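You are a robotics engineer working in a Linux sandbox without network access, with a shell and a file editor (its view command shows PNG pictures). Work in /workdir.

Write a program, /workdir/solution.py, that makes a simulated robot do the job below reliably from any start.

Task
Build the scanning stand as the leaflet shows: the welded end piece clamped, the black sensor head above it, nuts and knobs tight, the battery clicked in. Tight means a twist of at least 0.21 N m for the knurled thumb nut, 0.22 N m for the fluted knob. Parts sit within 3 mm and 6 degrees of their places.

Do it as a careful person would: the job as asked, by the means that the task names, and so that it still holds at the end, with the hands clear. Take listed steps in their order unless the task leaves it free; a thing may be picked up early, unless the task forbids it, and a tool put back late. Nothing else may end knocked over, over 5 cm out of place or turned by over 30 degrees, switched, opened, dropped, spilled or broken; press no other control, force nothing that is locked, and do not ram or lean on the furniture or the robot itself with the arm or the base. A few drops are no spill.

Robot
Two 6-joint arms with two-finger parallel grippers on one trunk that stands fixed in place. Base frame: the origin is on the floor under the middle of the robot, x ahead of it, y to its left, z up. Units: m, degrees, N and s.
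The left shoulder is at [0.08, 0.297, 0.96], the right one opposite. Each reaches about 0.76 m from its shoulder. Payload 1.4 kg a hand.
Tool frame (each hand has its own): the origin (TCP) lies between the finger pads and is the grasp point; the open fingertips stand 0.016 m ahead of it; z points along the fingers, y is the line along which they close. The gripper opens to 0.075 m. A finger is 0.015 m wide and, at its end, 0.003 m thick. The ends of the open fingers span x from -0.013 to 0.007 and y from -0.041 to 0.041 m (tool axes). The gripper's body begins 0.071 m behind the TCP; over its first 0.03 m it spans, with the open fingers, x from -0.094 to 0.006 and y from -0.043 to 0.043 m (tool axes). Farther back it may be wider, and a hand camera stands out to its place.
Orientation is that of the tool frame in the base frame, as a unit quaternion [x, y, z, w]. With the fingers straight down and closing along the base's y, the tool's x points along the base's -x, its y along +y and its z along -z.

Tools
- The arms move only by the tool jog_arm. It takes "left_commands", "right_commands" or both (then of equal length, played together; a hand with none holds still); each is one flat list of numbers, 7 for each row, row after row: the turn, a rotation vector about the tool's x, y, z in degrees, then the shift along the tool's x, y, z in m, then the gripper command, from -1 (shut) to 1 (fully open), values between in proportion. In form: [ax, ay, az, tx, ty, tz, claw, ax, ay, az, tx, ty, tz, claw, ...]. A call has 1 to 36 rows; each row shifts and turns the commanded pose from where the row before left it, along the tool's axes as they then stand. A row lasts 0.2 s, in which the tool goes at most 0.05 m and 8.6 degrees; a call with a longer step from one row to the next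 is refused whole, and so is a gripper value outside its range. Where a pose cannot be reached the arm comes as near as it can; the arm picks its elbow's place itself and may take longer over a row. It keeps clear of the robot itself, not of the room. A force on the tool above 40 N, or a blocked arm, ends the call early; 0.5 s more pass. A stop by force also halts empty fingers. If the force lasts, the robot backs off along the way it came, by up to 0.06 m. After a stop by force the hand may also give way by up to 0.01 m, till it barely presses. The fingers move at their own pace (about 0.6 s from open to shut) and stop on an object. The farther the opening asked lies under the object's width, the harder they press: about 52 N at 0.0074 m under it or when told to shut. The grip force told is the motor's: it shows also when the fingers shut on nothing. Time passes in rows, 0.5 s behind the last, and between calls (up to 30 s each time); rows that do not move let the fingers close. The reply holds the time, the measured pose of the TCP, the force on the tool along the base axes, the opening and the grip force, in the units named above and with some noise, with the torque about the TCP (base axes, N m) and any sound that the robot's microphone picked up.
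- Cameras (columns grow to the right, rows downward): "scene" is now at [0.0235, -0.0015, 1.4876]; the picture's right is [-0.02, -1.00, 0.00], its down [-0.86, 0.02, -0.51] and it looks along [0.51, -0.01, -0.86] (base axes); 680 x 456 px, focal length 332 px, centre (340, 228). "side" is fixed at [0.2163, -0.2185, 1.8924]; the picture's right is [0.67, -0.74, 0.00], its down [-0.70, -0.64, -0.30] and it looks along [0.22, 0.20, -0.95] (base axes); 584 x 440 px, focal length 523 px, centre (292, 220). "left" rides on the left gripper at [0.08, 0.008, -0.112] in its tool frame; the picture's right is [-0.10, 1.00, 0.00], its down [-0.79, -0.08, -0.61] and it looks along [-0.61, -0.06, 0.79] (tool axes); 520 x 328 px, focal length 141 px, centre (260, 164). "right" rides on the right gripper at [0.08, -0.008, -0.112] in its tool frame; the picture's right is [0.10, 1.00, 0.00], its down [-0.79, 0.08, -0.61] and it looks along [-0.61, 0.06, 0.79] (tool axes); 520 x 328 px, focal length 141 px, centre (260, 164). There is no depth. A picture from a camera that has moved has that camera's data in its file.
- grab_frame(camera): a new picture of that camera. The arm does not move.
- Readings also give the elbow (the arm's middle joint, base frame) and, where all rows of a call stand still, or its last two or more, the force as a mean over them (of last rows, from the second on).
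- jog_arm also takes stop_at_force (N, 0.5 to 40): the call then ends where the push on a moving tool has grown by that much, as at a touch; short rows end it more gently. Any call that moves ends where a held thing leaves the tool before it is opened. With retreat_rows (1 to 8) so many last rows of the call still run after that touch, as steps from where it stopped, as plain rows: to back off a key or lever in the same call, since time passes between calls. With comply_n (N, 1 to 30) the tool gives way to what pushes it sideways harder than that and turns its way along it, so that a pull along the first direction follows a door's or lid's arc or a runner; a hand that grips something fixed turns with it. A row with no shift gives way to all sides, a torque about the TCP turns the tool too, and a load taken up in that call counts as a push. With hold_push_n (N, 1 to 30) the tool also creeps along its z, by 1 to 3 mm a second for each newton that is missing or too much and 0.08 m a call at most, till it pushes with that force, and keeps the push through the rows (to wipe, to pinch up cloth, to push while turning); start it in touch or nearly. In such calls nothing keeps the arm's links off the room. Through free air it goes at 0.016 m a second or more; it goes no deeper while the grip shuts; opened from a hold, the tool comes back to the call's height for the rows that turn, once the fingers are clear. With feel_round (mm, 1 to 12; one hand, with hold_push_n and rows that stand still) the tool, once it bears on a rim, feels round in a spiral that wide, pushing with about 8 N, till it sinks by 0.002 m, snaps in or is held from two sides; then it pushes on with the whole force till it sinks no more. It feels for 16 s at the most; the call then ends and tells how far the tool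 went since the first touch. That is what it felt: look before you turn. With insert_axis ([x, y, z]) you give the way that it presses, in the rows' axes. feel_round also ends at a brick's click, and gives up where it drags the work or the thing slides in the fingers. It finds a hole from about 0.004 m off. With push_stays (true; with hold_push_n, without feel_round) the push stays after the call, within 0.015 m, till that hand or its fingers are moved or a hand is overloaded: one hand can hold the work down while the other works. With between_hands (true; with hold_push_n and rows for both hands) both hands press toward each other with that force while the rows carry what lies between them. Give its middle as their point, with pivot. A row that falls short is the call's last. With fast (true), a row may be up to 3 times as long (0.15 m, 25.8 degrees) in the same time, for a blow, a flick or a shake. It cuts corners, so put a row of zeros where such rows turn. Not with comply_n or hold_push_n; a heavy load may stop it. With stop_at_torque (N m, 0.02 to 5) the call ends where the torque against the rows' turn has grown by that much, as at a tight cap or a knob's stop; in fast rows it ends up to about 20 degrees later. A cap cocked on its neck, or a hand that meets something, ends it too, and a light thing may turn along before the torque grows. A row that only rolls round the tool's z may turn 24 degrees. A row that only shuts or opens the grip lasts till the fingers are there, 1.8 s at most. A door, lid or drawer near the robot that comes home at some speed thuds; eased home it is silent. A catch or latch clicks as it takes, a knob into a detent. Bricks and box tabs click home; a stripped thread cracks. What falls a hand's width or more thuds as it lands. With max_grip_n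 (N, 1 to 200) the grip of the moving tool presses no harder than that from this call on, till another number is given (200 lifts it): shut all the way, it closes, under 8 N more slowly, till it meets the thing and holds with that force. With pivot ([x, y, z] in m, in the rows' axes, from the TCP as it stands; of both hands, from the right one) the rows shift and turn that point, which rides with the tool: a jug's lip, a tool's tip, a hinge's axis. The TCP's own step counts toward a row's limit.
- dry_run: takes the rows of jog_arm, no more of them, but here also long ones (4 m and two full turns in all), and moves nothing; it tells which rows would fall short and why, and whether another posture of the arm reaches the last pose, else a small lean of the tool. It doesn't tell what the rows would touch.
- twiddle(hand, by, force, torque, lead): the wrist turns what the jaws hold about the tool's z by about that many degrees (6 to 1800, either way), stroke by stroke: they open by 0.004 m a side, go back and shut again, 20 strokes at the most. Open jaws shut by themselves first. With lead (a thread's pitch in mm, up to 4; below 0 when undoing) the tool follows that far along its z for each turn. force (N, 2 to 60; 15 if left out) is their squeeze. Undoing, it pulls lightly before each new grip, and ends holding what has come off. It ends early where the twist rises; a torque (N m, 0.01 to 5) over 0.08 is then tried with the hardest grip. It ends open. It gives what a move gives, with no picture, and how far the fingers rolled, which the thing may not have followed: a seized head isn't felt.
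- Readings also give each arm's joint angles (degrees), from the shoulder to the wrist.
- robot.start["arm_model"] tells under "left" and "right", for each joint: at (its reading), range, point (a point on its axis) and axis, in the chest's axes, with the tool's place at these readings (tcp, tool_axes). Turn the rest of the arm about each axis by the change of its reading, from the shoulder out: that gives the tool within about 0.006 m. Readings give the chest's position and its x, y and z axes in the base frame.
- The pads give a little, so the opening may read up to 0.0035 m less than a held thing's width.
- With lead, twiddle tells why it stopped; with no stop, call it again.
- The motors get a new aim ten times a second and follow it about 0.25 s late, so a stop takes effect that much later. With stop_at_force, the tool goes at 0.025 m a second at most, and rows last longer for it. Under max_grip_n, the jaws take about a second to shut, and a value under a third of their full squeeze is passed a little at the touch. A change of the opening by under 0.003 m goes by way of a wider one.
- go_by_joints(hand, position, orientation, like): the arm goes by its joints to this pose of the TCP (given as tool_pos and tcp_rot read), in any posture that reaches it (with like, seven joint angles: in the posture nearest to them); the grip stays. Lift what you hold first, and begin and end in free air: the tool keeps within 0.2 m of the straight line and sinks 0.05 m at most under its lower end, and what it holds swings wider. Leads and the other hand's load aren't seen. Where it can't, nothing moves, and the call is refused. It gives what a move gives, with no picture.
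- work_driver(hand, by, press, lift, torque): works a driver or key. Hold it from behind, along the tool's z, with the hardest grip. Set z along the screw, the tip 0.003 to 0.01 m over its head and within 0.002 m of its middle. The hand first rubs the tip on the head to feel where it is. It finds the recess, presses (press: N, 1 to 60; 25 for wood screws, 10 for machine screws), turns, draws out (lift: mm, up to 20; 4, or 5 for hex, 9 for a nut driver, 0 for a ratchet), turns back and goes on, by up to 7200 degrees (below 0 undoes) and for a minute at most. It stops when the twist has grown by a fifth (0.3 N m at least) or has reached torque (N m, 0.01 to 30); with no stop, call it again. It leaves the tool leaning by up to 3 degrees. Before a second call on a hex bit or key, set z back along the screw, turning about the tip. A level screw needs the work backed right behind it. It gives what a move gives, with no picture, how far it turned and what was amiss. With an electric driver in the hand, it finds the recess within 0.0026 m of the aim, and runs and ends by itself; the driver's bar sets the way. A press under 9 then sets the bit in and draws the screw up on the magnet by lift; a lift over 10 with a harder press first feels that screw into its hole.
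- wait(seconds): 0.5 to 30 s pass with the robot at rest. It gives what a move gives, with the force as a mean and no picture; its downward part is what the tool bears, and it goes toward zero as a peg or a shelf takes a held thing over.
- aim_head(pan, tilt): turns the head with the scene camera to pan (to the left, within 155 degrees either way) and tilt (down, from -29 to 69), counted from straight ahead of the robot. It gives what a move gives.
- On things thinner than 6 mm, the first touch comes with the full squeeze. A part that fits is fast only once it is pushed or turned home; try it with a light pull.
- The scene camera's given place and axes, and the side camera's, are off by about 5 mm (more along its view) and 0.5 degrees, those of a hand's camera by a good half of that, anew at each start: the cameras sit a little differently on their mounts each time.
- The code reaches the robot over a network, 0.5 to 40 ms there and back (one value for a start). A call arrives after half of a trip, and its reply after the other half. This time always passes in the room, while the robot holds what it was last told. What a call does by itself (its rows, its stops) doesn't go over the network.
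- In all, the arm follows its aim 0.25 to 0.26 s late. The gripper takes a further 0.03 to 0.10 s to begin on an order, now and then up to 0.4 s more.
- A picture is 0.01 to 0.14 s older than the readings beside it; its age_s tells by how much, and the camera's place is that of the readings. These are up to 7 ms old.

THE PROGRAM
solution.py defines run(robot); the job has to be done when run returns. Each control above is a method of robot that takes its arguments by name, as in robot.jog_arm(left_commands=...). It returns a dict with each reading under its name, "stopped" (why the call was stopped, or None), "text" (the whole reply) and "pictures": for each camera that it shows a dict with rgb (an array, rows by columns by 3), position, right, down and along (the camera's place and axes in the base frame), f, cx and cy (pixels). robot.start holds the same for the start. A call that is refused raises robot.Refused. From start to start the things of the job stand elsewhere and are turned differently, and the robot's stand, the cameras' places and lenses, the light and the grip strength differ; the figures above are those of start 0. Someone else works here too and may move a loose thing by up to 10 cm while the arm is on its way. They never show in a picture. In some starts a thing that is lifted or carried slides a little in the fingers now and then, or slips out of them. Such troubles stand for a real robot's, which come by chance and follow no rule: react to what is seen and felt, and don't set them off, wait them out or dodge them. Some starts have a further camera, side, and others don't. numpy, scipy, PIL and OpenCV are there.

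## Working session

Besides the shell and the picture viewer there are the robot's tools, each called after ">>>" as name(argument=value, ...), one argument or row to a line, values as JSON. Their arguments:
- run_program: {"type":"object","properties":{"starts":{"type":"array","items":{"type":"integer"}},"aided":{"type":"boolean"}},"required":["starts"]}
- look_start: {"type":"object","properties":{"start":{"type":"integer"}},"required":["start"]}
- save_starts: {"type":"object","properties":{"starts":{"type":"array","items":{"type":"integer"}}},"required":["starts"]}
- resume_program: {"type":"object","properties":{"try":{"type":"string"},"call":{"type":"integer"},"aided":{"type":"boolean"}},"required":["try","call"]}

Start 0 reads:
t: 0.0
left_tool_pos: [0.3076, 0.2515, 0.9821]
left_tcp_rot: [0.002, 1.0, 0.005, 0.005]
left_wrist_force: [0.6, 0.7, 0.6]
left_moment: [0.04, 0.0, -0.02]
left_finger_gap: 0.075
left_gripper_force: 0.0
left_joint angles: [9.9, 4.6, 0.0, 99.2, 75.7, 90.7, 9.7]
left_elbow: [0.1008, 0.293, 1.223]
right_tool_pos: [0.2643, -0.0793, 0.9824]
right_tcp_rot: [-0.002, 1.0, 0.0, 0.01]
right_wrist_force: [0.9, -0.7, 0.4]
right_moment: [0.01, -0.01, -0.01]
right_finger_gap: 0.075
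right_gripper_force: 0.0
right_joint angles: [42.1, 12.4, 0.0, 90.0, 76.7, 90.8, 41.9]
right_elbow: [0.1171, -0.2489, 1.2181]
chest position: [-0.0001, -0.0, 0.96]
chest axes: [[1.0, -0.0002, 0.0], [0.0002, 1.0, 0.0], [0.0, 0.0, 1.0]]
head pan, tilt: [-1.2, 59.1]
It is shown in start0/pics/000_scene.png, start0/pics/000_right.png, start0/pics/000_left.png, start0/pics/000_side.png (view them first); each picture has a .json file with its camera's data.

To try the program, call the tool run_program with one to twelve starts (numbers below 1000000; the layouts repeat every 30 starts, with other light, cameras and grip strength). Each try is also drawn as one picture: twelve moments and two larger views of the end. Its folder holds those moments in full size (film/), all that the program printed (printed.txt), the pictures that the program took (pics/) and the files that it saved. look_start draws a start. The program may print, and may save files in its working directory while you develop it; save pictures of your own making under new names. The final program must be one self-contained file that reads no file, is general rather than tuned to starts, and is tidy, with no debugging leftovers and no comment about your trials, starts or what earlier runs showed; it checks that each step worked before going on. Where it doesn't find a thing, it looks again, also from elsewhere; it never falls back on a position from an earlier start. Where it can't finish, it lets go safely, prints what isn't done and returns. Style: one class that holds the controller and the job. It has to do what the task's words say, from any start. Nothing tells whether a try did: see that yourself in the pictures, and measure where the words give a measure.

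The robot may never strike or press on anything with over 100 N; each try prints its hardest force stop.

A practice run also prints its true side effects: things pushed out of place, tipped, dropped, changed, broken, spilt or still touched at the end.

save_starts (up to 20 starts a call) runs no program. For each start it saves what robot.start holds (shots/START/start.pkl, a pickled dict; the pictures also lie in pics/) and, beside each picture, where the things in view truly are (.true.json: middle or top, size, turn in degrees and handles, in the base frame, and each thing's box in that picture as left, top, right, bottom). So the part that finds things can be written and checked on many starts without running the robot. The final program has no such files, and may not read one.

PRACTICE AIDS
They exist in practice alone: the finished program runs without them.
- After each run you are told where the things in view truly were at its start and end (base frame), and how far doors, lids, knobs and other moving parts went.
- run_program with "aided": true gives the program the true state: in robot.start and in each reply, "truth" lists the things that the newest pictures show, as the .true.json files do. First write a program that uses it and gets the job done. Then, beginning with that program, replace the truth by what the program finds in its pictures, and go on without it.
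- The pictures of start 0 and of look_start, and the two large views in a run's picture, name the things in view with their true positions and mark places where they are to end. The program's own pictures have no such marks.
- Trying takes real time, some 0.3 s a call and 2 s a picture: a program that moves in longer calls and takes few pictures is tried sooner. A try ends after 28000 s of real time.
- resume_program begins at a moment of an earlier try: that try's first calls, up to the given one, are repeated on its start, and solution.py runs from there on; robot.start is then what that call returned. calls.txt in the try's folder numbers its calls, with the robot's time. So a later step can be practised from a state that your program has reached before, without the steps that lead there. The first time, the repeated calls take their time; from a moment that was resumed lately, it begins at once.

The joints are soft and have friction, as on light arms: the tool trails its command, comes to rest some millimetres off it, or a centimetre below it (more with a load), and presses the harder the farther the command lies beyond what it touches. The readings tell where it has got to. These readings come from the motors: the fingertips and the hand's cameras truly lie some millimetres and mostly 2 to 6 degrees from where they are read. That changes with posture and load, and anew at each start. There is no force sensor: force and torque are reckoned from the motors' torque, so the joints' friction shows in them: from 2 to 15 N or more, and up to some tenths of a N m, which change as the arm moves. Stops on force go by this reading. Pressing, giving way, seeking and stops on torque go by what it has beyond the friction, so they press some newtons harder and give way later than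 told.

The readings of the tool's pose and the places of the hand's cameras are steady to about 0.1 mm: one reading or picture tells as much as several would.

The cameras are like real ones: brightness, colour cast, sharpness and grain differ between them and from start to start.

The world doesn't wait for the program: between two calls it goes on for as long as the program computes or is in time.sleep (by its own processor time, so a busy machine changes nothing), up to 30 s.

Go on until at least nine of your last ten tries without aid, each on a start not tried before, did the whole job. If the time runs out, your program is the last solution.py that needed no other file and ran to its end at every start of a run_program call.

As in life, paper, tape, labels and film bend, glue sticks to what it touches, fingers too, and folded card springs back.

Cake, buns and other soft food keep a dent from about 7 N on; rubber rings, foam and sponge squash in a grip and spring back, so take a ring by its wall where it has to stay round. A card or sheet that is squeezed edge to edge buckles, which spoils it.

```bash
cd /workdir && ls -laR . | head -60 && cat start0/pics/*.json
```

```text
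.:
total 16
drwxr-xr-x  4 agent agent 4096 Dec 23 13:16 .
drwxr-xr-x 22 root  root  4096 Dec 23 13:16 ..
drwxr-xr-x  2 agent agent 4096 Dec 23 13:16 pics
drwxr-xr-x  3 agent agent 4096 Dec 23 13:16 start0

./pics:
total 8
drwxr-xr-x 2 agent agent 4096 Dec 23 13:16 .
drwxr-xr-x 4 agent agent 4096 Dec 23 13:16 ..

./start0:
total 12
drwxr-xr-x 3 agent agent 4096 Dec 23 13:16 .
drwxr-xr-x 4 agent agent 4096 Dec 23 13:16 ..
drwxr-xr-x 2 agent agent 4096 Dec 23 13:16 pics

./start0/pics:
total 1328
drwxr-xr-x 2 agent agent   4096 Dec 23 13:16 .
drwxr-xr-x 3 agent agent   4096 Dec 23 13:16 ..
-rw-r--r-- 1 agent agent    197 Jan  1  1970 000_left.json
-rw-r--r-- 1 agent agent 239896 Jan  1  1970 000_left.png
-rw-r--r-- 1 agent agent    198 Jan  1  1970 000_right.json
-rw-r--r-- 1 agent agent 271631 Jan  1  1970 000_right.png
-rw-r--r-- 1 agent agent    199 Jan  1  1970 000_scene.json
-rw-r--r-- 1 agent agent 437833 Jan  1  1970 000_scene.png
-rw-r--r-- 1 agent agent    199 Jan  1  1970 000_side.json
-rw-r--r-- 1 agent agent 379634 Jan  1  1970 000_side.png
{"position": [0.2264, 0.26, 1.0923], "right": [0.1006, 0.9948, 0.0113], "down": [0.7797, -0.0859, 0.6203], "along": [0.6181, -0.0536, -0.7844], "f": 141.2, "cx": 260.0, "cy": 164.0, "age_s": 0.055}{"position": [0.1812, -0.086, 1.0926], "right": [-0.1013, 0.9948, -0.0025], "down": [0.7738, 0.0804, 0.6283], "along": [0.6253, 0.0617, -0.778], "f": 141.2, "cx": 260.0, "cy": 164.0, "age_s": 0.036}{"position": [0.0235, -0.0015, 1.4876], "right": [-0.0217, -0.9998, 0.0], "down": [-0.858, 0.0186, -0.5133], "along": [0.5132, -0.0111, -0.8582], "f": 331.7, "cx": 340.0, "cy": 228.0, "age_s": 0.031}{"position": [0.2163, -0.2185, 1.8924], "right": [0.6746, -0.7382, 0.0], "down": [-0.7046, -0.6439, -0.2983], "along": [0.2202, 0.2012, -0.9545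], "f": 522.6, "cx": 292.0, "cy": 220.0, "age_s": 0.095}
```

View /workdir/start0/pics/000_scene.png

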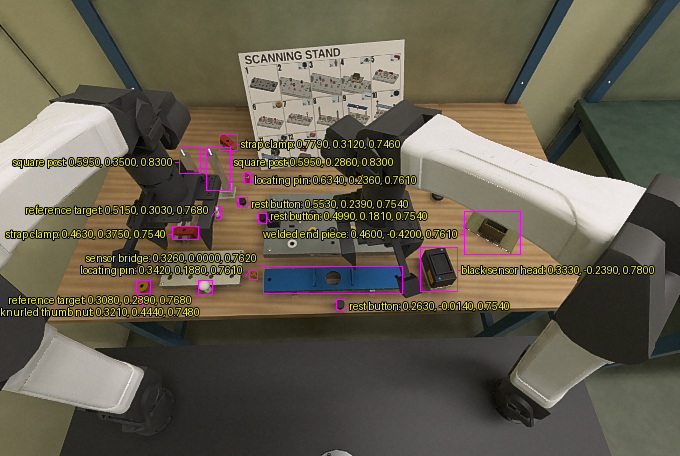

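View /workdir/start0/pics/000_right.png

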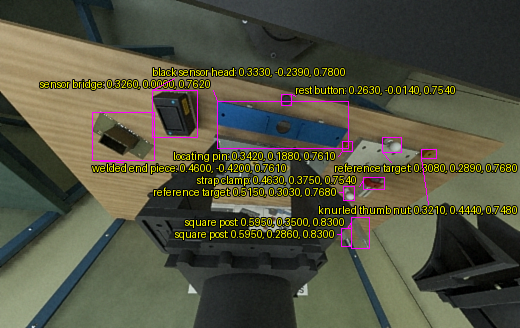

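View /workdir/start0/pics/000_left.png

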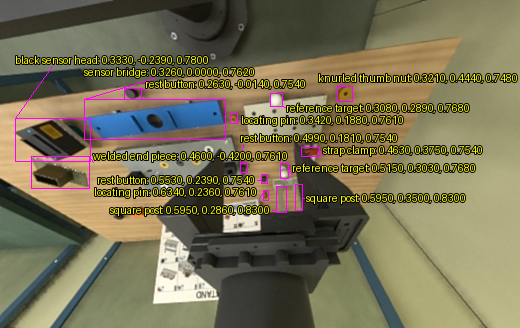

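View /workdir/start0/pics/000_side.png

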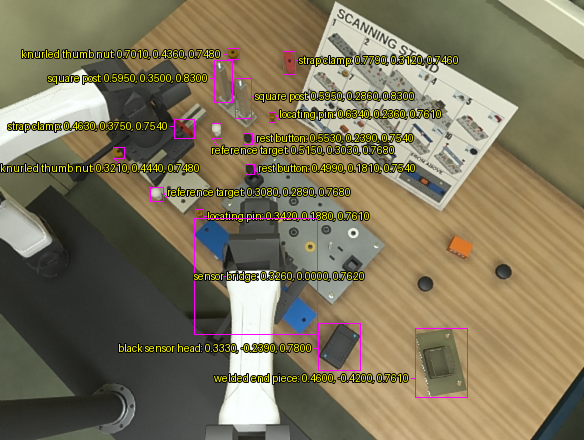

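>>> save_starts(
  starts=[0,1,2,3,4,5,6,7,8,9,10,11,12,13,14,15,16,17,18,19],
)

```text
shots/0: start.pkl, pics/000_scene.true.json, pics/000_right.true.json, pics/000_left.true.json, pics/000_side.true.json
shots/1: start.pkl, pics/000_scene.true.json, pics/000_right.true.json, pics/000_left.true.json, pics/000_side.true.json
shots/2: start.pkl, pics/000_scene.true.json, pics/000_right.true.json, pics/000_left.true.json, pics/000_side.true.json
shots/3: start.pkl, pics/000_scene.true.json, pics/000_right.true.json, pics/000_left.true.json, pics/000_side.true.json
shots/4: start.pkl, pics/000_scene.true.json, pics/000_right.true.json, pics/000_left.true.json, pics/000_side.true.json
shots/5: start.pkl, pics/000_scene.true.json, pics/000_right.true.json, pics/000_left.true.json, pics/000_side.true.json
shots/6: start.pkl, pics/000_scene.true.json, pics/000_right.true.json, pics/000_left.true.json, pics/000_side.true.json
shots/7: start.pkl, pics/000_scene.true.json, pics/000_right.true.json, pics/000_left.true.json, pics/000_side.true.json
shots/8: start.pkl, pics/000_scene.true.json, pics/000_right.true.json, pics/000_left.true.json, pics/000_side.true.json
shots/9: start.pkl, pics/000_scene.true.json, pics/000_right.true.json, pics/000_left.true.json, pics/000_side.true.json
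shots/10: start.pkl, pics/000_scene.true.json, pics/000_right.true.json, pics/000_left.true.json, pics/000_side.true.json
shots/11: start.pkl, pics/000_scene.true.json, pics/000_right.true.json, pics/000_left.true.json, pics/000_side.true.json
shots/12: start.pkl, pics/000_scene.true.json, pics/000_right.true.json, pics/000_left.true.json, pics/000_side.true.json
shots/13: start.pkl, pics/000_scene.true.json, pics/000_right.true.json, pics/000_left.true.json, pics/000_side.true.json
shots/14: start.pkl, pics/000_scene.true.json, pics/000_right.true.json, pics/000_left.true.json, pics/000_side.true.json
shots/15: start.pkl, pics/000_scene.true.json, pics/000_right.true.json, pics/000_left.true.json, pics/000_side.true.json
shots/16: start.pkl, pics/000_scene.true.json, pics/000_right.true.json, pics/000_left.true.json, pics/000_side.true.json
shots/17: start.pkl, pics/000_scene.true.json, pics/000_right.true.json, pics/000_left.true.json, pics/000_side.true.json
shots/18: start.pkl, pics/000_scene.true.json, pics/000_right.true.json, pics/000_left.true.json, pics/000_side.true.json
shots/19: start.pkl, pics/000_scene.true.json, pics/000_right.true.json, pics/000_left.true.json, pics/000_side.true.json
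```

```bash
cd /workdir && nproc && free -g && python3 -V && python3 -c "import numpy, scipy, cv2, PIL; print(numpy.__version__, scipy.__version__, cv2.__version__, PIL.__version__)"; pip list 2>/dev/null; which gcc g++ cc
```

```text
2
               total        used        free      shared  buff/cache   available
Mem:               3           0           3           0           0           3
Swap:              0           0           0
Python 3.13.15
2.3.5 1.16.1 4.12.0 12.3.0which: no gcc in (/usr/local/sbin:/usr/local/bin:/usr/sbin:/usr/bin:/sbin:/bin)
which: no g++ in (/usr/local/sbin:/usr/local/bin:/usr/sbin:/usr/bin:/sbin:/bin)
which: no cc in (/usr/local/sbin:/usr/local/bin:/usr/sbin:/usr/bin:/sbin:/bin)
```

>>> save_starts(
  starts=[20,21,22,23,24,25,26,27,28,29],
)

```text
shots/20: start.pkl, pics/000_scene.true.json, pics/000_right.true.json, pics/000_left.true.json, pics/000_side.true.json
shots/21: start.pkl, pics/000_scene.true.json, pics/000_right.true.json, pics/000_left.true.json, pics/000_side.true.json
shots/22: start.pkl, pics/000_scene.true.json, pics/000_right.true.json, pics/000_left.true.json, pics/000_side.true.json
shots/23: start.pkl, pics/000_scene.true.json, pics/000_right.true.json, pics/000_left.true.json, pics/000_side.true.json
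shots/24: start.pkl, pics/000_scene.true.json, pics/000_right.true.json, pics/000_left.true.json, pics/000_side.true.json
shots/25: start.pkl, pics/000_scene.true.json, pics/000_right.true.json, pics/000_left.true.json, pics/000_side.true.json
shots/26: start.pkl, pics/000_scene.true.json, pics/000_right.true.json, pics/000_left.true.json, pics/000_side.true.json
shots/27: start.pkl, pics/000_scene.true.json, pics/000_right.true.json, pics/000_left.true.json, pics/000_side.true.json
shots/28: start.pkl, pics/000_scene.true.json, pics/000_right.true.json, pics/000_left.true.json, pics/000_side.true.json
shots/29: start.pkl, pics/000_scene.true.json, pics/000_right.true.json, pics/000_left.true.json, pics/000_side.true.json
```

```bash
cd /workdir && cat shots/0/pics/000_side.true.json; echo; python3 -c "
import pickle
d=pickle.load(open('shots/0/start.pkl','rb'))
for k,v in d.items():
    if k=='pictures':
        for c,p in v.items(): print(c,{a:(b.shape if hasattr(b,'shape') else b) for a,b in p.items()})
    else: print(k,v)
"; ls shots/0/pics
```

```text
{"time_s": 0.0, "things": [{"name": "rest button", "centre": [0.553, 0.239, 0.754], "size": [0.02, 0.02, 0.028], "yaw": 57.0, "tilt": 0, "foot_top_z": [0.74, 0.768], "box": [243, 133, 252, 144]}, {"name": "rest button", "centre": [0.263, -0.014, 0.754], "size": [0.02, 0.02, 0.028], "yaw": -134.0, "tilt": 0, "foot_top_z": [0.74, 0.768]}, {"name": "rest button", "centre": [0.499, 0.181, 0.754], "size": [0.02, 0.02, 0.028], "yaw": -120.0, "tilt": 0, "foot_top_z": [0.74, 0.768], "box": [245, 164, 254, 174]}, {"name": "locating pin", "centre": [0.342, 0.188, 0.761], "size": [0.016, 0.016, 0.041], "yaw": -50.0, "tilt": 0, "foot_top_z": [0.74, 0.781], "box": [195, 209, 203, 218]}, {"name": "locating pin", "centre": [0.634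, 0.236, 0.761], "size": [0.016, 0.016, 0.041], "yaw": -163.0, "tilt": 0, "foot_top_z": [0.74, 0.781], "box": [269, 112, 275, 122]}, {"name": "reference target", "centre": [0.515, 0.303, 0.768], "size": [0.024, 0.024, 0.056], "yaw": 177.0, "tilt": 0, "foot_top_z": [0.74, 0.796], "box": [211, 123, 221, 138]}, {"name": "reference target", "centre": [0.308, 0.289, 0.768], "size": [0.024, 0.024, 0.056], "yaw": -28.0, "tilt": 0, "foot_top_z": [0.74, 0.796], "box": [150, 187, 163, 201]}, {"name": "welded end piece", "centre": [0.46, -0.42, 0.761], "size": [0.13, 0.08, 0.043], "yaw": 52.0, "tilt": 0, "foot_top_z": [0.74, 0.783], "box": [415, 328, 467, 397]}, {"name": "strap clamp", "centre": [0.463, 0.375, 0.754], "size": [0.054, 0.022, 0.027], "yaw": -90.0, "tilt": 0, "foot_top_z": [0.74, 0.767], "box": [174, 119, 194, 138]}, {"name": "strap clamp", "centre": [0.779, 0.312, 0.746], "size": [0.054, 0.022, 0.027], "yaw": 55.0, "tilt": 21, "foot_top_z": [0.724, 0.769], "box": [283, 51, 295, 74]}, {"name": "square post", "centre": [0.595, 0.35, 0.83], "size": [0.018, 0.018, 0.173], "yaw": -90.0, "tilt": 0, "foot_top_z": [0.744, 0.917], "box": [214, 60, 232, 102]}, {"name": "square post", "centre": [0.595, 0.286, 0.83], "size": [0.018, 0.018, 0.173], "yaw": -90.0, "tilt": 0, "foot_top_z": [0.744, 0.917], "box": [235, 78, 251, 118]}, {"name": "sensor bridge", "centre": [0.326, 0.0, 0.762], "size": [0.324, 0.056, 0.016], "yaw": -90.0, "tilt": 0, "foot_top_z": [0.754, 0.77], "box": [194, 218, 317, 334]}, {"name": "black sensor head", "centre": [0.333, -0.239, 0.78], "size": [0.08, 0.05, 0.081], "yaw": 9.0, "tilt": 0, "foot_top_z": [0.74, 0.821], "box": [318, 323, 360, 370]}, {"name": "knurled thumb nut", "centre": [0.321, 0.444, 0.748], "size": [0.028, 0.027, 0.016], "yaw": 137.0, "tilt":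 0, "foot_top_z": [0.74, 0.756], "box": [113, 147, 124, 158]}, {"name": "knurled thumb nut", "centre": [0.701, 0.436, 0.748], "size": [0.028, 0.027, 0.016], "yaw": -40.0, "tilt": 0, "foot_top_z": [0.74, 0.756], "box": [227, 48, 239, 59]}]}
stopped None
text t: 0.0
left_tool_pos: [0.3076, 0.2515, 0.9821]
left_tcp_rot: [0.002, 1.0, 0.005, 0.005]
left_wrist_force: [0.6, 0.7, 0.6]
left_moment: [0.04, 0.0, -0.02]
left_finger_gap: 0.075
left_gripper_force: 0.0
left_joint angles: [9.9, 4.6, 0.0, 99.2, 75.7, 90.7, 9.7]
left_elbow: [0.1008, 0.293, 1.223]
right_tool_pos: [0.2643, -0.0793, 0.9824]
right_tcp_rot: [-0.002, 1.0, 0.0, 0.01]
right_wrist_force: [0.9, -0.7, 0.4]
right_moment: [0.01, -0.01, -0.01]
right_finger_gap: 0.075
right_gripper_force: 0.0
right_joint angles: [42.1, 12.4, 0.0, 90.0, 76.7, 90.8, 41.9]
right_elbow: [0.1171, -0.2489, 1.2181]
chest position: [-0.0001, -0.0, 0.96]
chest axes: [[1.0, -0.0002, 0.0], [0.0002, 1.0, 0.0], [0.0, 0.0, 1.0]]
head pan, tilt: [-1.2, 59.1]
t 0.0
left_tool_pos [0.3076, 0.2515, 0.9821]
left_tcp_rot [0.002, 1.0, 0.005, 0.005]
left_wrist_force [0.6, 0.7, 0.6]
left_moment [0.04, 0.0, -0.02]
left_finger_gap 0.075
left_gripper_force 0.0
left_joint angles [9.9, 4.6, 0.0, 99.2, 75.7, 90.7, 9.7]
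left_elbow [0.1008, 0.293, 1.223]
right_tool_pos [0.2643, -0.0793, 0.9824]
right_tcp_rot [-0.002, 1.0, 0.0, 0.01]
right_wrist_force [0.9, -0.7, 0.4]
right_moment [0.01, -0.01, -0.01]
right_finger_gap 0.075
right_gripper_force 0.0
right_joint angles [42.1, 12.4, 0.0, 90.0, 76.7, 90.8, 41.9]
right_elbow [0.1171, -0.2489, 1.2181]
chest position [-0.0001, -0.0, 0.96]
chest axes [[1.0, -0.0002, 0.0], [0.0002, 1.0, 0.0], [0.0, 0.0, 1.0]]
head pan, tilt [-1.2, 59.1]
scene {'position': (3,), 'right': (3,), 'down': (3,), 'along': (3,), 'f': 331.7, 'cx': 340.0, 'cy': 228.0, 'age_s': 0.031, 'rgb': (456, 680, 3)}
right {'position': (3,), 'right': (3,), 'down': (3,), 'along': (3,), 'f': 141.2, 'cx': 260.0, 'cy': 164.0, 'age_s': 0.036, 'rgb': (328, 520, 3)}
left {'position': (3,), 'right': (3,), 'down': (3,), 'along': (3,), 'f': 141.2, 'cx': 260.0, 'cy': 164.0, 'age_s': 0.055, 'rgb': (328, 520, 3)}
side {'position': (3,), 'right': (3,), 'down': (3,), 'along': (3,), 'f': 522.6, 'cx': 292.0, 'cy': 220.0, 'age_s': 0.095, 'rgb': (440, 584, 3)}
arm_model {'left': {'at': [9.86, 4.61, 0.0, 99.19, 75.7, 90.7, 9.66], 'range': [[-148.0, 173.0], [-88.0, 118.0], [0.0, 0.0], [2.0, 175.0], [-88.0, 88.0], [2.0, 178.0], [-118.0, 118.0]], 'point': [[0.06, 0.3, -0.0409], [0.0797, 0.2966, 0.0], [0.0797, 0.2966, 0.0], [0.1006, 0.2929, 0.2631], [0.3491, 0.2497, 0.263], [0.3887, 0.2429, 0.1893], [0.3501, 0.25, 0.1537]], 'axis': [[0.0, 0.0, -1.0], [0.1713, 0.9852, 0.0], [0.0, 0.0, 0.0], [0.1713, 0.9852, 0.0], [0.1713, 0.9852, 0.0], [0.9852, -0.1713, 0.0087], [-0.0106, -0.0105, 0.9999]], 'slides': [False, False, False, False, False, False, False], 'tcp': [0.3075, 0.2515, 0.0222], 'tool_axes': [[-0.9999, 0.0034, -0.0106], [0.0033, 0.9999, 0.0105], [0.0106, 0.0105, -0.9999]]}, 'right': {'at': [42.05, 12.42, 0.0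, 90.02, 76.73, 90.77, 41.86], 'range': [[-148.0, 173.0], [-88.0, 118.0], [0.0, 0.0], [2.0, 175.0], [-88.0, 88.0], [2.0, 178.0], [-118.0, 118.0]], 'point': [[0.06, -0.3, -0.0409], [0.0748, -0.2866, 0.0], [0.0748, -0.2866, 0.0], [0.117, -0.2486, 0.2578], [0.3042, -0.0797, 0.2637], [0.3344, -0.0525, 0.1903], [0.3057, -0.0789, 0.1544]], 'axis': [[0.0, 0.0, 1.0], [-0.6698, 0.7425, 0.0], [0.0, 0.0, 0.0], [-0.6698, 0.7425, 0.0], [-0.6698, 0.7425, 0.0], [-0.7424, -0.6698, -0.0147], [0.02, -0.0002, -0.9998]], 'slides': [False, False, False, False, False, False, False], 'tcp': [0.2644, -0.0791, 0.0225], 'tool_axes': [[-0.9998, -0.0033, -0.02], [-0.0033, 1.0, -0.0002], [0.02, -0.0002, -0.9998]]}}
000_left.json
000_left.png
000_left.true.json
000_right.json
000_right.png
000_right.true.json
000_scene.json
000_scene.png
000_scene.true.json
000_side.json
000_side.png
000_side.true.json
```

>>> look_start(
  start=1,
)

```text
t: 0.0
left_tool_pos: [0.2862, 0.1769, 1.0052]
left_tcp_rot: [0.001, 1.0, 0.002, 0.005]
left_wrist_force: [0.0, 0.3, 0.9]
left_moment: [0.02, 0.01, -0.02]
left_finger_gap: 0.075
left_gripper_force: 0.1
left_joint angles: [24.8, 5.2, 0.0, 93.3, 81.0, 90.5, 24.7]
left_elbow: [0.1, 0.282, 1.2229]
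right_tool_pos: [0.2682, -0.0581, 1.0032]
right_tcp_rot: [-0.003, 1.0, 0.001, 0.006]
right_wrist_force: [-0.5, 0.0, -0.2]
right_moment: [0.0, 0.03, 0.02]
right_finger_gap: 0.075
right_gripper_force: 0.1
right_joint angles: [44.0, 16.9, 0.0, 79.7, 82.8, 90.5, 43.7]
right_elbow: [0.1299, -0.233, 1.213]
chest position: [-0.0001, -0.0, 0.9599]
chest axes: [[1.0, 0.0, 0.0], [0.0, 1.0, 0.0], [0.0, 0.0, 1.0]]
head pan, tilt: [5.7, 58.1]
pictures: runs/003_start1/pics/000_scene.png, runs/003_start1/pics/000_right.png, runs/003_start1/pics/000_left.png, runs/003_start1/pics/000_side.png
```

View /workdir/runs/003_start1/pics/000_scene.png

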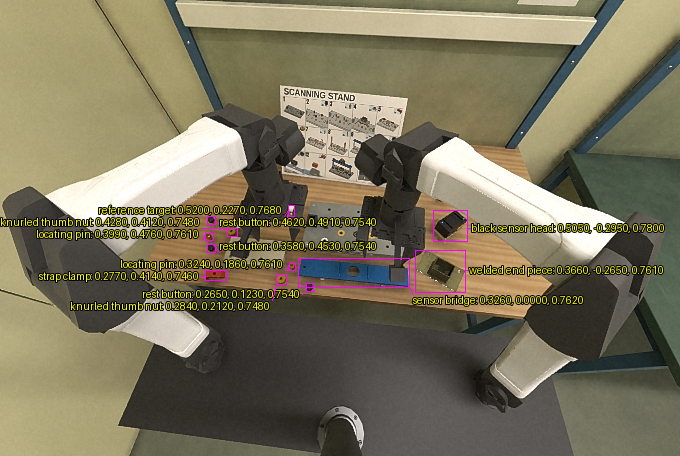

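View /workdir/runs/003_start1/pics/000_side.png

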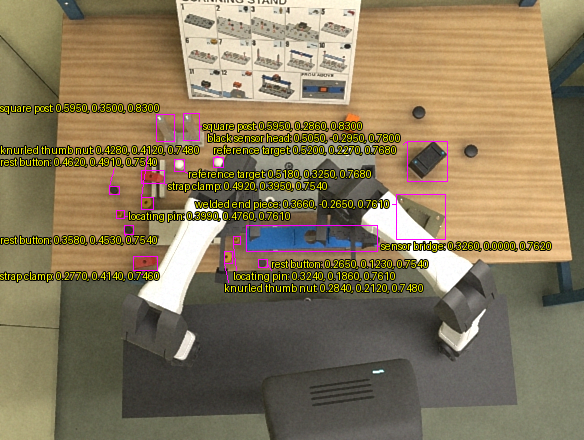

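```bash
cd /workdir && python3 -c "
import json,glob,pickle
for s in range(30):
    d=pickle.load(open(f'shots/{s}/start.pkl','rb'))
    print('==',s,{c:(p['rgb'].shape[:2],p['f']) for c,p in d['pictures'].items()}, d['chest position'],d['head pan, tilt'], d['pictures']['scene']['position'])
    seen={}
    for f in glob.glob(f'shots/{s}/pics/*.true.json'):
        for t in json.load(open(f))['things']:
            seen[(t['name'],tuple(t.get('centre',t.get('top',[]))))]=t
    if s<8:
      for k in sorted(seen): 
        t=dict(seen[k]); t.pop('box',None); print('  ',list(t.values()))
"
```

```text
== 0 {'scene': ((456, 680), 331.7), 'right': ((328, 520), 141.2), 'left': ((328, 520), 141.2), 'side': ((440, 584), 522.6)} [-0.0001, -0.0, 0.96] [-1.2, 59.1] [ 0.0235 -0.0015  1.4876]
   ['black sensor head', [0.333, -0.239, 0.78], [0.08, 0.05, 0.081], 9.0, 0, [0.74, 0.821]]
   ['knurled thumb nut', [0.321, 0.444, 0.748], [0.028, 0.027, 0.016], 137.0, 0, [0.74, 0.756]]
   ['knurled thumb nut', [0.701, 0.436, 0.748], [0.028, 0.027, 0.016], -40.0, 0, [0.74, 0.756]]
   ['locating pin', [0.342, 0.188, 0.761], [0.016, 0.016, 0.041], -50.0, 0, [0.74, 0.781]]
   ['locating pin', [0.634, 0.236, 0.761], [0.016, 0.016, 0.041], -163.0, 0, [0.74, 0.781]]
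   ['reference target', [0.308, 0.289, 0.768], [0.024, 0.024, 0.056], -28.0, 0, [0.74, 0.796]]
   ['reference target', [0.515, 0.303, 0.768], [0.024, 0.024, 0.056], 177.0, 0, [0.74, 0.796]]
   ['rest button', [0.263, -0.014, 0.754], [0.02, 0.02, 0.028], -134.0, 0, [0.74, 0.768]]
   ['rest button', [0.499, 0.181, 0.754], [0.02, 0.02, 0.028], -120.0, 0, [0.74, 0.768]]
   ['rest button', [0.553, 0.239, 0.754], [0.02, 0.02, 0.028], 57.0, 0, [0.74, 0.768]]
   ['sensor bridge', [0.326, 0.0, 0.762], [0.324, 0.056, 0.016], -90.0, 0, [0.754, 0.77]]
   ['square post', [0.595, 0.286, 0.83], [0.018, 0.018, 0.173], -90.0, 0, [0.744, 0.917]]
   ['square post', [0.595, 0.35, 0.83], [0.018, 0.018, 0.173], -90.0, 0, [0.744, 0.917]]
   ['strap clamp', [0.463, 0.375, 0.754], [0.054, 0.022, 0.027], -90.0, 0, [0.74, 0.767]]
   ['strap clamp', [0.779, 0.312, 0.746], [0.054, 0.022, 0.027], 55.0, 21, [0.724, 0.769]]
   ['welded end piece', [0.46, -0.42, 0.761], [0.13, 0.08, 0.043], 52.0, 0, [0.74, 0.783]]
== 1 {'scene': ((456, 680), 258.6), 'right': ((328, 520), 141.2), 'left': ((328, 520), 141.2), 'side': ((440, 584), 604.4)} [-0.0001, -0.0, 0.9599] [5.7, 58.1] [0.0243 0.007  1.4889]
   ['black sensor head', [0.505, -0.295, 0.78], [0.08, 0.05, 0.081], 130.0, 0, [0.74, 0.821]]
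   ['knurled thumb nut', [0.284, 0.212, 0.748], [0.028, 0.027, 0.016], 173.0, 0, [0.74, 0.756]]
   ['knurled thumb nut', [0.428, 0.412, 0.748], [0.028, 0.027, 0.016], -81.0, 0, [0.74, 0.756]]
   ['locating pin', [0.324, 0.186, 0.761], [0.016, 0.016, 0.041], 11.0, 0, [0.74, 0.781]]
   ['locating pin', [0.399, 0.476, 0.761], [0.016, 0.016, 0.041], 137.0, 0, [0.74, 0.781]]
   ['reference target', [0.518, 0.325, 0.768], [0.024, 0.024, 0.056], -163.0, 0, [0.74, 0.796]]
   ['reference target', [0.52, 0.227, 0.768], [0.024, 0.024, 0.056], 118.0, 0, [0.74, 0.796]]
   ['rest button', [0.265, 0.123, 0.754], [0.02, 0.02, 0.028], -148.0, 0, [0.74, 0.768]]
   ['rest button', [0.358, 0.453, 0.754], [0.02, 0.02, 0.028], 86.0, 0, [0.74, 0.768]]
   ['rest button', [0.462, 0.491, 0.754], [0.02, 0.02, 0.028], -93.0, 0, [0.74, 0.768]]
   ['sensor bridge', [0.326, 0.0, 0.762], [0.324, 0.056, 0.016], -90.0, 0, [0.754, 0.77]]
   ['square post', [0.595, 0.286, 0.83], [0.018, 0.018, 0.173], -90.0, 0, [0.744, 0.917]]
   ['square post', [0.595, 0.35, 0.83], [0.018, 0.018, 0.173], -90.0, 0, [0.744, 0.917]]
   ['strap clamp', [0.277, 0.414, 0.746], [0.054, 0.022, 0.027], 101.0, 21, [0.724, 0.769]]
   ['strap clamp', [0.492, 0.395, 0.754], [0.054, 0.022, 0.027], 77.0, 1, [0.74, 0.768]]
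   ['welded end piece', [0.366, -0.265, 0.761], [0.13, 0.08, 0.043], 62.0, 0, [0.74, 0.783]]
== 2 {'scene': ((456, 680), 331.4), 'right': ((328, 520), 141.2), 'left': ((328, 520), 141.2), 'side': ((440, 584), 469.5)} [0.0001, 0.0, 0.9599] [8.6, 59.0] [0.0229 0.0105 1.4878]
   ['black sensor head', [0.595, -0.035, 0.78], [0.08, 0.05, 0.081], -141.0, 0, [0.74, 0.821]]
   ['knurled thumb nut', [0.402, 0.582, 0.748], [0.028, 0.027, 0.016], -2.0, 0, [0.74, 0.756]]
   ['knurled thumb nut', [0.706, 0.383, 0.748], [0.028, 0.027, 0.016], -160.0, 0, [0.74, 0.756]]
   ['locating pin', [0.409, 0.536, 0.761], [0.016, 0.016, 0.041], -94.0, 0, [0.74, 0.781]]
   ['locating pin', [0.517, 0.279, 0.761], [0.016, 0.016, 0.041], -84.0, 0, [0.74, 0.781]]
   ['reference target', [0.448, 0.235, 0.768], [0.024, 0.024, 0.056], -110.0, 0, [0.74, 0.796]]
   ['reference target', [0.63, 0.235, 0.768], [0.024, 0.024, 0.056], 139.0, 0, [0.74, 0.796]]
   ['rest button', [0.435, 0.497, 0.754], [0.02, 0.02, 0.028], -26.0, 0, [0.74, 0.768]]
   ['rest button', [0.54, 0.325, 0.754], [0.02, 0.02, 0.028], -145.0, 0, [0.74, 0.768]]
   ['rest button', [0.557, 0.266, 0.754], [0.02, 0.02, 0.028], 165.0, 0, [0.74, 0.768]]
   ['sensor bridge', [0.32, 0.102, 0.762], [0.324, 0.056, 0.016], 104.0, 0, [0.754, 0.77]]
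   ['square post', [0.595, 0.336, 0.83], [0.018, 0.018, 0.173], -90.0, 0, [0.744, 0.917]]
   ['square post', [0.595, 0.4, 0.83], [0.018, 0.018, 0.173], -90.0, 0, [0.744, 0.917]]
   ['strap clamp', [0.369, 0.526, 0.746], [0.054, 0.022, 0.027], -104.0, 21, [0.724, 0.769]]
   ['strap clamp', [0.527, 0.464, 0.754], [0.054, 0.022, 0.027], 93.0, 0, [0.74, 0.767]]
   ['welded end piece', [0.4, -0.193, 0.761], [0.13, 0.08, 0.043], 22.0, 0, [0.74, 0.783]]
== 3 {'scene': ((456, 680), 287.8), 'right': ((328, 520), 141.2), 'left': ((328, 520), 141.2), 'side': ((440, 584), 483.4)} [0.0002, 0.0, 0.9601] [2.4, 58.5] [0.0242 0.003  1.4883]
   ['black sensor head', [0.724, -0.298, 0.78], [0.08, 0.05, 0.081], 104.0, 0, [0.74, 0.821]]
   ['knurled thumb nut', [0.505, 0.481, 0.748], [0.028, 0.027, 0.016], -153.0, 0, [0.74, 0.756]]
   ['knurled thumb nut', [0.568, 0.461, 0.748], [0.028, 0.027, 0.016], -45.0, 0, [0.74, 0.756]]
   ['locating pin', [0.283, 0.357, 0.761], [0.016, 0.016, 0.041], 149.0, 0, [0.74, 0.781]]
   ['locating pin', [0.496, 0.183, 0.761], [0.016, 0.016, 0.041], 146.0, 0, [0.74, 0.781]]
   ['reference target', [0.522, 0.276, 0.768], [0.024, 0.024, 0.056], 139.0, 0, [0.74, 0.796]]
   ['reference target', [0.602, 0.21, 0.768], [0.024, 0.024, 0.056], 78.0, 0, [0.74, 0.796]]
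   ['rest button', [0.281, 0.209, 0.754], [0.02, 0.02, 0.028], -120.0, 0, [0.74, 0.768]]
   ['rest button', [0.384, 0.468, 0.754], [0.02, 0.02, 0.028], 6.0, 0, [0.74, 0.768]]
   ['rest button', [0.628, 0.139, 0.754], [0.02, 0.02, 0.028], 79.0, 180, [0.74, 0.768]]
   ['sensor bridge', [0.326, 0.0, 0.762], [0.324, 0.056, 0.016], -90.0, 0, [0.754, 0.77]]
   ['square post', [0.595, 0.286, 0.83], [0.018, 0.018, 0.173], -90.0, 0, [0.744, 0.917]]
   ['square post', [0.595, 0.35, 0.83], [0.018, 0.018, 0.173], -90.0, 0, [0.744, 0.917]]
   ['strap clamp', [0.463, 0.375, 0.754], [0.054, 0.022, 0.027], -90.0, 0, [0.74, 0.767]]
   ['strap clamp', [0.517, 0.375, 0.754], [0.054, 0.022, 0.027], -90.0, 0, [0.74, 0.767]]
   ['welded end piece', [0.36, -0.252, 0.761], [0.13, 0.08, 0.043], 16.0, 0, [0.74, 0.783]]
== 4 {'scene': ((456, 680), 298.1), 'right': ((328, 520), 141.2), 'left': ((328, 520), 141.2), 'side': ((440, 584), 488.8)} [0.0001, -0.0, 0.9602] [12.3, 61.1] [0.0196 0.0144 1.4852]
   ['black sensor head', [0.526, -0.181, 0.78], [0.08, 0.05, 0.081], 85.0, 0, [0.74, 0.821]]
   ['knurled thumb nut', [0.456, 0.338, 0.748], [0.028, 0.027, 0.016], 76.0, 0, [0.74, 0.756]]
   ['knurled thumb nut', [0.495, 0.406, 0.748], [0.028, 0.027, 0.016], 104.0, 0, [0.74, 0.756]]
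   ['locating pin', [0.28, 0.232, 0.761], [0.016, 0.016, 0.041], -67.0, 0, [0.74, 0.781]]
   ['locating pin', [0.512, 0.561, 0.761], [0.016, 0.016, 0.041], 64.0, 0, [0.74, 0.781]]
   ['reference target', [0.332, 0.215, 0.768], [0.024, 0.024, 0.056], -69.0, 0, [0.74, 0.796]]
   ['reference target', [0.517, 0.515, 0.768], [0.024, 0.024, 0.056], 101.0, 0, [0.74, 0.796]]
   ['rest button', [0.269, 0.492, 0.754], [0.02, 0.02, 0.028], 139.0, 0, [0.74, 0.768]]
   ['rest button', [0.272, 0.115, 0.754], [0.02, 0.02, 0.028], 56.0, 180, [0.74, 0.768]]
   ['rest button', [0.373, 0.277, 0.754], [0.02, 0.02, 0.028], -63.0, 0, [0.74, 0.768]]
   ['sensor bridge', [0.61, 0.087, 0.748], [0.324, 0.056, 0.016], 87.0, 0, [0.74, 0.756]]
   ['square post', [0.595, 0.386, 0.83], [0.018, 0.018, 0.173], -90.0, 0, [0.744, 0.917]]
   ['square post', [0.595, 0.45, 0.83], [0.018, 0.018, 0.173], -90.0, 0, [0.744, 0.917]]
   ['strap clamp', [0.463, 0.475, 0.754], [0.054, 0.022, 0.027], -90.0, 0, [0.74, 0.767]]
   ['strap clamp', [0.673, 0.46, 0.746], [0.054, 0.022, 0.027], -100.0, 21, [0.724, 0.769]]
   ['welded end piece', [0.382, -0.203, 0.761], [0.13, 0.08, 0.043], 2.0, 0, [0.74, 0.783]]
== 5 {'scene': ((456, 680), 253.3), 'right': ((328, 520), 141.2), 'left': ((328, 520), 141.2), 'side': ((440, 584), 521.6)} [0.0001, 0.0002, 0.96] [5.6, 57.4] [0.0251 0.0069 1.4896]
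   ['black sensor head', [0.375, -0.245, 0.78], [0.08, 0.05, 0.081], -155.0, 0, [0.74, 0.821]]
   ['knurled thumb nut', [0.398, 0.479, 0.748], [0.028, 0.027, 0.016], 91.0, 0, [0.74, 0.756]]
   ['knurled thumb nut', [0.624, -0.002, 0.748], [0.028, 0.027, 0.016], -144.0, 0, [0.74, 0.756]]
   ['locating pin', [0.27, 0.289, 0.761], [0.016, 0.016, 0.041], 39.0, 0, [0.74, 0.781]]
   ['locating pin', [0.488, 0.307, 0.761], [0.016, 0.016, 0.041], 98.0, 0, [0.74, 0.781]]
   ['reference target', [0.286, 0.237, 0.768], [0.024, 0.024, 0.056], 16.0, 0, [0.74, 0.796]]
   ['reference target', [0.499, 0.217, 0.768], [0.024, 0.024, 0.056], -77.0, 0, [0.74, 0.796]]
   ['rest button', [0.458, 0.471, 0.754], [0.02, 0.02, 0.028], -81.0, 0, [0.74, 0.768]]
   ['rest button', [0.476, 0.26, 0.754], [0.02, 0.02, 0.028], -81.0, 0, [0.74, 0.768]]
   ['rest button', [0.612, 0.118, 0.754], [0.02, 0.02, 0.028], 138.0, 0, [0.74, 0.768]]
   ['sensor bridge', [0.318, -0.016, 0.762], [0.324, 0.056, 0.016], 93.0, 0, [0.754, 0.77]]
   ['square post', [0.595, 0.286, 0.83], [0.018, 0.018, 0.173], -90.0, 0, [0.744, 0.917]]
   ['square post', [0.595, 0.35, 0.83], [0.018, 0.018, 0.173], -90.0, 0, [0.744, 0.917]]
   ['strap clamp', [0.463, 0.375, 0.754], [0.054, 0.022, 0.027], -90.0, 0, [0.74, 0.767]]
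   ['strap clamp', [0.683, 0.309, 0.746], [0.054, 0.022, 0.027], 122.0, 21, [0.724, 0.769]]
   ['welded end piece', [0.708, -0.361, 0.761], [0.13, 0.08, 0.043], -68.0, 0, [0.74, 0.783]]
== 6 {'scene': ((456, 680), 351.1), 'right': ((328, 520), 141.2), 'left': ((328, 520), 141.2), 'side': ((440, 584), 526.9)} [-0.0, 0.0, 0.96] [-11.4, 65.2] [ 0.0146 -0.0122  1.4805]
   ['black sensor head', [0.463, -0.313, 0.78], [0.08, 0.05, 0.081], -84.0, 0, [0.74, 0.821]]
   ['knurled thumb nut', [0.279, 0.135, 0.748], [0.028, 0.027, 0.016], 140.0, 0, [0.74, 0.756]]
   ['knurled thumb nut', [0.651, 0.157, 0.748], [0.028, 0.027, 0.016], 167.0, 0, [0.74, 0.756]]
   ['locating pin', [0.277, 0.196, 0.761], [0.016, 0.016, 0.041], 97.0, 0, [0.74, 0.781]]
   ['locating pin', [0.607, 0.358, 0.761], [0.016, 0.016, 0.041], 14.0, 0, [0.74, 0.781]]
   ['reference target', [0.278, 0.24, 0.768], [0.024, 0.024, 0.056], -66.0, 0, [0.74, 0.796]]
   ['reference target', [0.654, 0.094, 0.768], [0.024, 0.024, 0.056], 91.0, 0, [0.74, 0.796]]
   ['rest button', [0.288, 0.389, 0.754], [0.02, 0.02, 0.028], -98.0, 0, [0.74, 0.768]]
   ['rest button', [0.479, 0.135, 0.754], [0.02, 0.02, 0.028], 153.0, 0, [0.74, 0.768]]
   ['rest button', [0.776, 0.193, 0.754], [0.02, 0.02, 0.028], -60.0, 0, [0.74, 0.768]]
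   ['sensor bridge', [0.326, -0.1, 0.762], [0.324, 0.056, 0.016], -90.0, 0, [0.754, 0.77]]
   ['square post', [0.595, 0.186, 0.83], [0.018, 0.018, 0.173], -90.0, 0, [0.744, 0.917]]
   ['square post', [0.595, 0.25, 0.83], [0.018, 0.018, 0.173], -90.0, 0, [0.744, 0.917]]
   ['strap clamp', [0.333, 0.333, 0.746], [0.054, 0.022, 0.027], -177.0, 21, [0.724, 0.769]]
   ['strap clamp', [0.656, 0.03, 0.746], [0.054, 0.022, 0.027], -84.0, 21, [0.724, 0.769]]
   ['welded end piece', [0.469, -0.487, 0.761], [0.13, 0.08, 0.043], 144.0, 0, [0.74, 0.783]]
== 7 {'scene': ((456, 680), 266.2), 'right': ((328, 520), 141.2), 'left': ((328, 520), 141.2), 'side': ((440, 584), 583.5)} [-0.0001, -0.0, 0.96] [14.2, 54.9] [0.026  0.0182 1.4928]
   ['black sensor head', [0.67, -0.229, 0.78], [0.08, 0.05, 0.081], -111.0, 0, [0.74, 0.821]]
   ['knurled thumb nut', [0.405, 0.487, 0.748], [0.028, 0.027, 0.016], 66.0, 0, [0.74, 0.756]]
   ['knurled thumb nut', [0.635, 0.152, 0.748], [0.028, 0.027, 0.016], 136.0, 0, [0.74, 0.756]]
   ['locating pin', [0.261, 0.442, 0.761], [0.016, 0.016, 0.041], -34.0, 0, [0.74, 0.781]]
   ['locating pin', [0.486, 0.377, 0.761], [0.016, 0.016, 0.041], -150.0, 0, [0.74, 0.781]]
   ['reference target', [0.298, 0.321, 0.768], [0.024, 0.024, 0.056], -25.0, 0, [0.74, 0.796]]
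   ['reference target', [0.615, 0.207, 0.768], [0.024, 0.024, 0.056], -111.0, 0, [0.74, 0.796]]
   ['rest button', [0.343, 0.551, 0.754], [0.02, 0.02, 0.028], -56.0, 0, [0.74, 0.768]]
   ['rest button', [0.525, 0.48, 0.754], [0.02, 0.02, 0.028], -114.0, 0, [0.74, 0.768]]
   ['rest button', [0.548, 0.523, 0.754], [0.02, 0.02, 0.028], 108.0, 0, [0.74, 0.768]]
   ['sensor bridge', [0.326, 0.05, 0.762], [0.324, 0.056, 0.016], -90.0, 0, [0.754, 0.77]]
   ['square post', [0.595, 0.336, 0.83], [0.018, 0.018, 0.173], -90.0, 0, [0.744, 0.917]]
   ['square post', [0.595, 0.4, 0.83], [0.018, 0.018, 0.173], -90.0, 0, [0.744, 0.917]]
   ['strap clamp', [0.656, 0.314, 0.746], [0.054, 0.022, 0.027], -99.0, 21, [0.724, 0.769]]
   ['strap clamp', [0.732, 0.459, 0.746], [0.054, 0.022, 0.027], -153.0, 21, [0.724, 0.769]]
   ['welded end piece', [0.349, -0.255, 0.761], [0.13, 0.08, 0.043], -121.0, 0, [0.74, 0.783]]
== 8 {'scene': ((456, 680), 290.2), 'right': ((328, 520), 141.2), 'left': ((328, 520), 141.2), 'side': ((440, 584), 520.7)} [0.0, 0.0001, 0.9601] [-14.8, 55.4] [ 0.0252 -0.0189  1.4921]
== 9 {'scene': ((456, 680), 329.5), 'right': ((328, 520), 141.2), 'left': ((328, 520), 141.2), 'side': ((440, 584), 604.4)} [0.0001, -0.0, 0.9598] [1.8, 57.6] [0.0252 0.0023 1.4893]
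== 10 {'scene': ((456, 680), 296.7), 'right': ((328, 520), 141.2), 'left': ((328, 520), 141.2), 'side': ((440, 584), 449.7)} [-0.0, 0.0, 0.9601] [5.9, 58.7] [0.0236 0.0073 1.488 ]
== 11 {'scene': ((456, 680), 266.5), 'right': ((328, 520), 141.2), 'left': ((328, 520), 141.2), 'side': ((440, 584), 422.4)} [0.0001, 0.0001, 0.9599] [3.4, 64.2] [0.0172 0.0038 1.4817]
== 12 {'scene': ((456, 680), 295.7), 'right': ((328, 520), 141.2), 'left': ((328, 520), 141.2), 'side': ((440, 584), 604.4)} [-0.0, -0.0, 0.9601] [9.6, 61.5] [0.0196 0.0111 1.4847]
== 13 {'scene': ((456, 680), 327.5), 'right': ((328, 520), 141.2), 'left': ((328, 520), 141.2), 'side': ((440, 584), 448.4)} [-0.0001, -0.0001, 0.96] [0.9, 59.2] [2.3400e-02 1.1000e-03 1.4875e+00]
== 14 {'scene': ((456, 680), 270.7), 'right': ((328, 520), 141.2), 'left': ((328, 520), 141.2), 'side': ((440, 584), 541.8)} [-0.0, -0.0, 0.9599] [1.1, 60.2] [2.2200e-02 1.3000e-03 1.4861e+00]
== 15 {'scene': ((456, 680), 296.6), 'right': ((328, 520), 141.2), 'left': ((328, 520), 141.2), 'side': ((440, 584), 525.2)} [-0.0, -0.0001, 0.96] [4.1, 57.2] [0.0254 0.0052 1.4899]
== 16 {'scene': ((456, 680), 266.9), 'right': ((328, 520), 141.2), 'left': ((328, 520), 141.2), 'side': ((440, 584), 593.8)} [0.0002, -0.0001, 0.96] [10.2, 58.9] [0.0226 0.0123 1.4878]
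== 17 {'scene': ((456, 680), 265.9), 'right': ((328, 520), 141.2), 'left': ((328, 520), 141.2), 'side': ((440, 584), 526.2)} [-0.0, 0.0, 0.9599] [-3.4, 52.5] [ 0.0306 -0.0046  1.4959]
== 18 {'scene': ((456, 680), 297.3), 'right': ((328, 520), 141.2), 'left': ((328, 520), 141.2), 'side': ((440, 584), 604.4)} [0.0, -0.0001, 0.9599] [0.2, 56.7] [2.6300e-02 3.0000e-04 1.4906e+00]
== 19 {'scene': ((456, 680), 304.7), 'right': ((328, 520), 141.2), 'left': ((328, 520), 141.2), 'side': ((440, 584), 550.7)} [-0.0002, -0.0002, 0.9598] [-6.0, 58.6] [ 0.0237 -0.0073  1.4881]
== 20 {'scene': ((456, 680), 290.8), 'right': ((328, 520), 141.2), 'left': ((328, 520), 141.2), 'side': ((440, 584), 604.4)} [-0.0002, -0.0, 0.9599] [-16.9, 50.8] [ 0.0291 -0.0228  1.4983]
== 21 {'scene': ((456, 680), 293.3), 'right': ((328, 520), 141.2), 'left': ((328, 520), 141.2), 'side': ((440, 584), 604.4)} [-0.0001, 0.0002, 0.9599] [-3.8, 55.1] [ 0.0278 -0.005   1.4926]
== 22 {'scene': ((456, 680), 338.3), 'right': ((328, 520), 141.2), 'left': ((328, 520), 141.2), 'side': ((440, 584), 604.4)} [-0.0001, 0.0001, 0.9599] [9.7, 60.7] [0.0206 0.0114 1.4856]
== 23 {'scene': ((456, 680), 284.9), 'right': ((328, 520), 141.2), 'left': ((328, 520), 141.2), 'side': ((440, 584), 449.2)} [0.0003, 0.0002, 0.96] [11.1, 58.7] [0.0227 0.0134 1.4881]
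== 24 {'scene': ((456, 680), 317.4), 'right': ((328, 520), 141.2), 'left': ((328, 520), 141.2), 'side': ((440, 584), 604.4)} [-0.0, -0.0001, 0.9601] [2.1, 57.9] [0.0248 0.0026 1.489 ]
== 25 {'scene': ((456, 680), 290.7), 'right': ((328, 520), 141.2), 'left': ((328, 520), 141.2), 'side': ((440, 584), 486.4)} [0.0, 0.0001, 0.96] [-18.7, 54.4] [ 0.0249 -0.0239  1.4935]
== 26 {'scene': ((456, 680), 298.9), 'right': ((328, 520), 141.2), 'left': ((328, 520), 141.2), 'side': ((440, 584), 604.4)} [0.0, -0.0, 0.9599] [-6.6, 53.8] [ 0.0289 -0.0086  1.4942]
== 27 {'scene': ((456, 680), 275.1), 'right': ((328, 520), 141.2), 'left': ((328, 520), 141.2), 'side': ((440, 584), 464.3)} [0.0, 0.0, 0.9599] [3.0, 57.1] [0.0257 0.0038 1.49  ]
== 28 {'scene': ((456, 680), 341.0), 'right': ((328, 520), 141.2), 'left': ((328, 520), 141.2), 'side': ((440, 584), 604.4)} [-0.0001, -0.0, 0.9601] [2.6, 57.7] [0.0251 0.0032 1.4894]
== 29 {'scene': ((456, 680), 316.9), 'right': ((328, 520), 141.2), 'left': ((328, 520), 141.2), 'side': ((440, 584), 428.6)} [-0.0, -0.0, 0.9601] [11.8, 58.2] [0.0231 0.0144 1.4886]
```

```bash
mkdir -p /workdir/v /workdir/dev && cd /workdir && python3 -c "
import pickle,cv2
d=pickle.load(open('shots/0/start.pkl','rb'))
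im=d['pictures']['scene']['rgb'][30:330,110:540]
cv2.imwrite('v/a.png',cv2.resize(im[...,::-1],None,fx=3.5,fy=3.5,interpolation=cv2.INTER_CUBIC))
im=d['pictures']['side']['rgb'][0:420,90:540]
cv2.imwrite('v/b.png',cv2.resize(im[...,::-1],None,fx=3,fy=3,interpolation=cv2.INTER_CUBIC))
"
```

```text
(no output)
```

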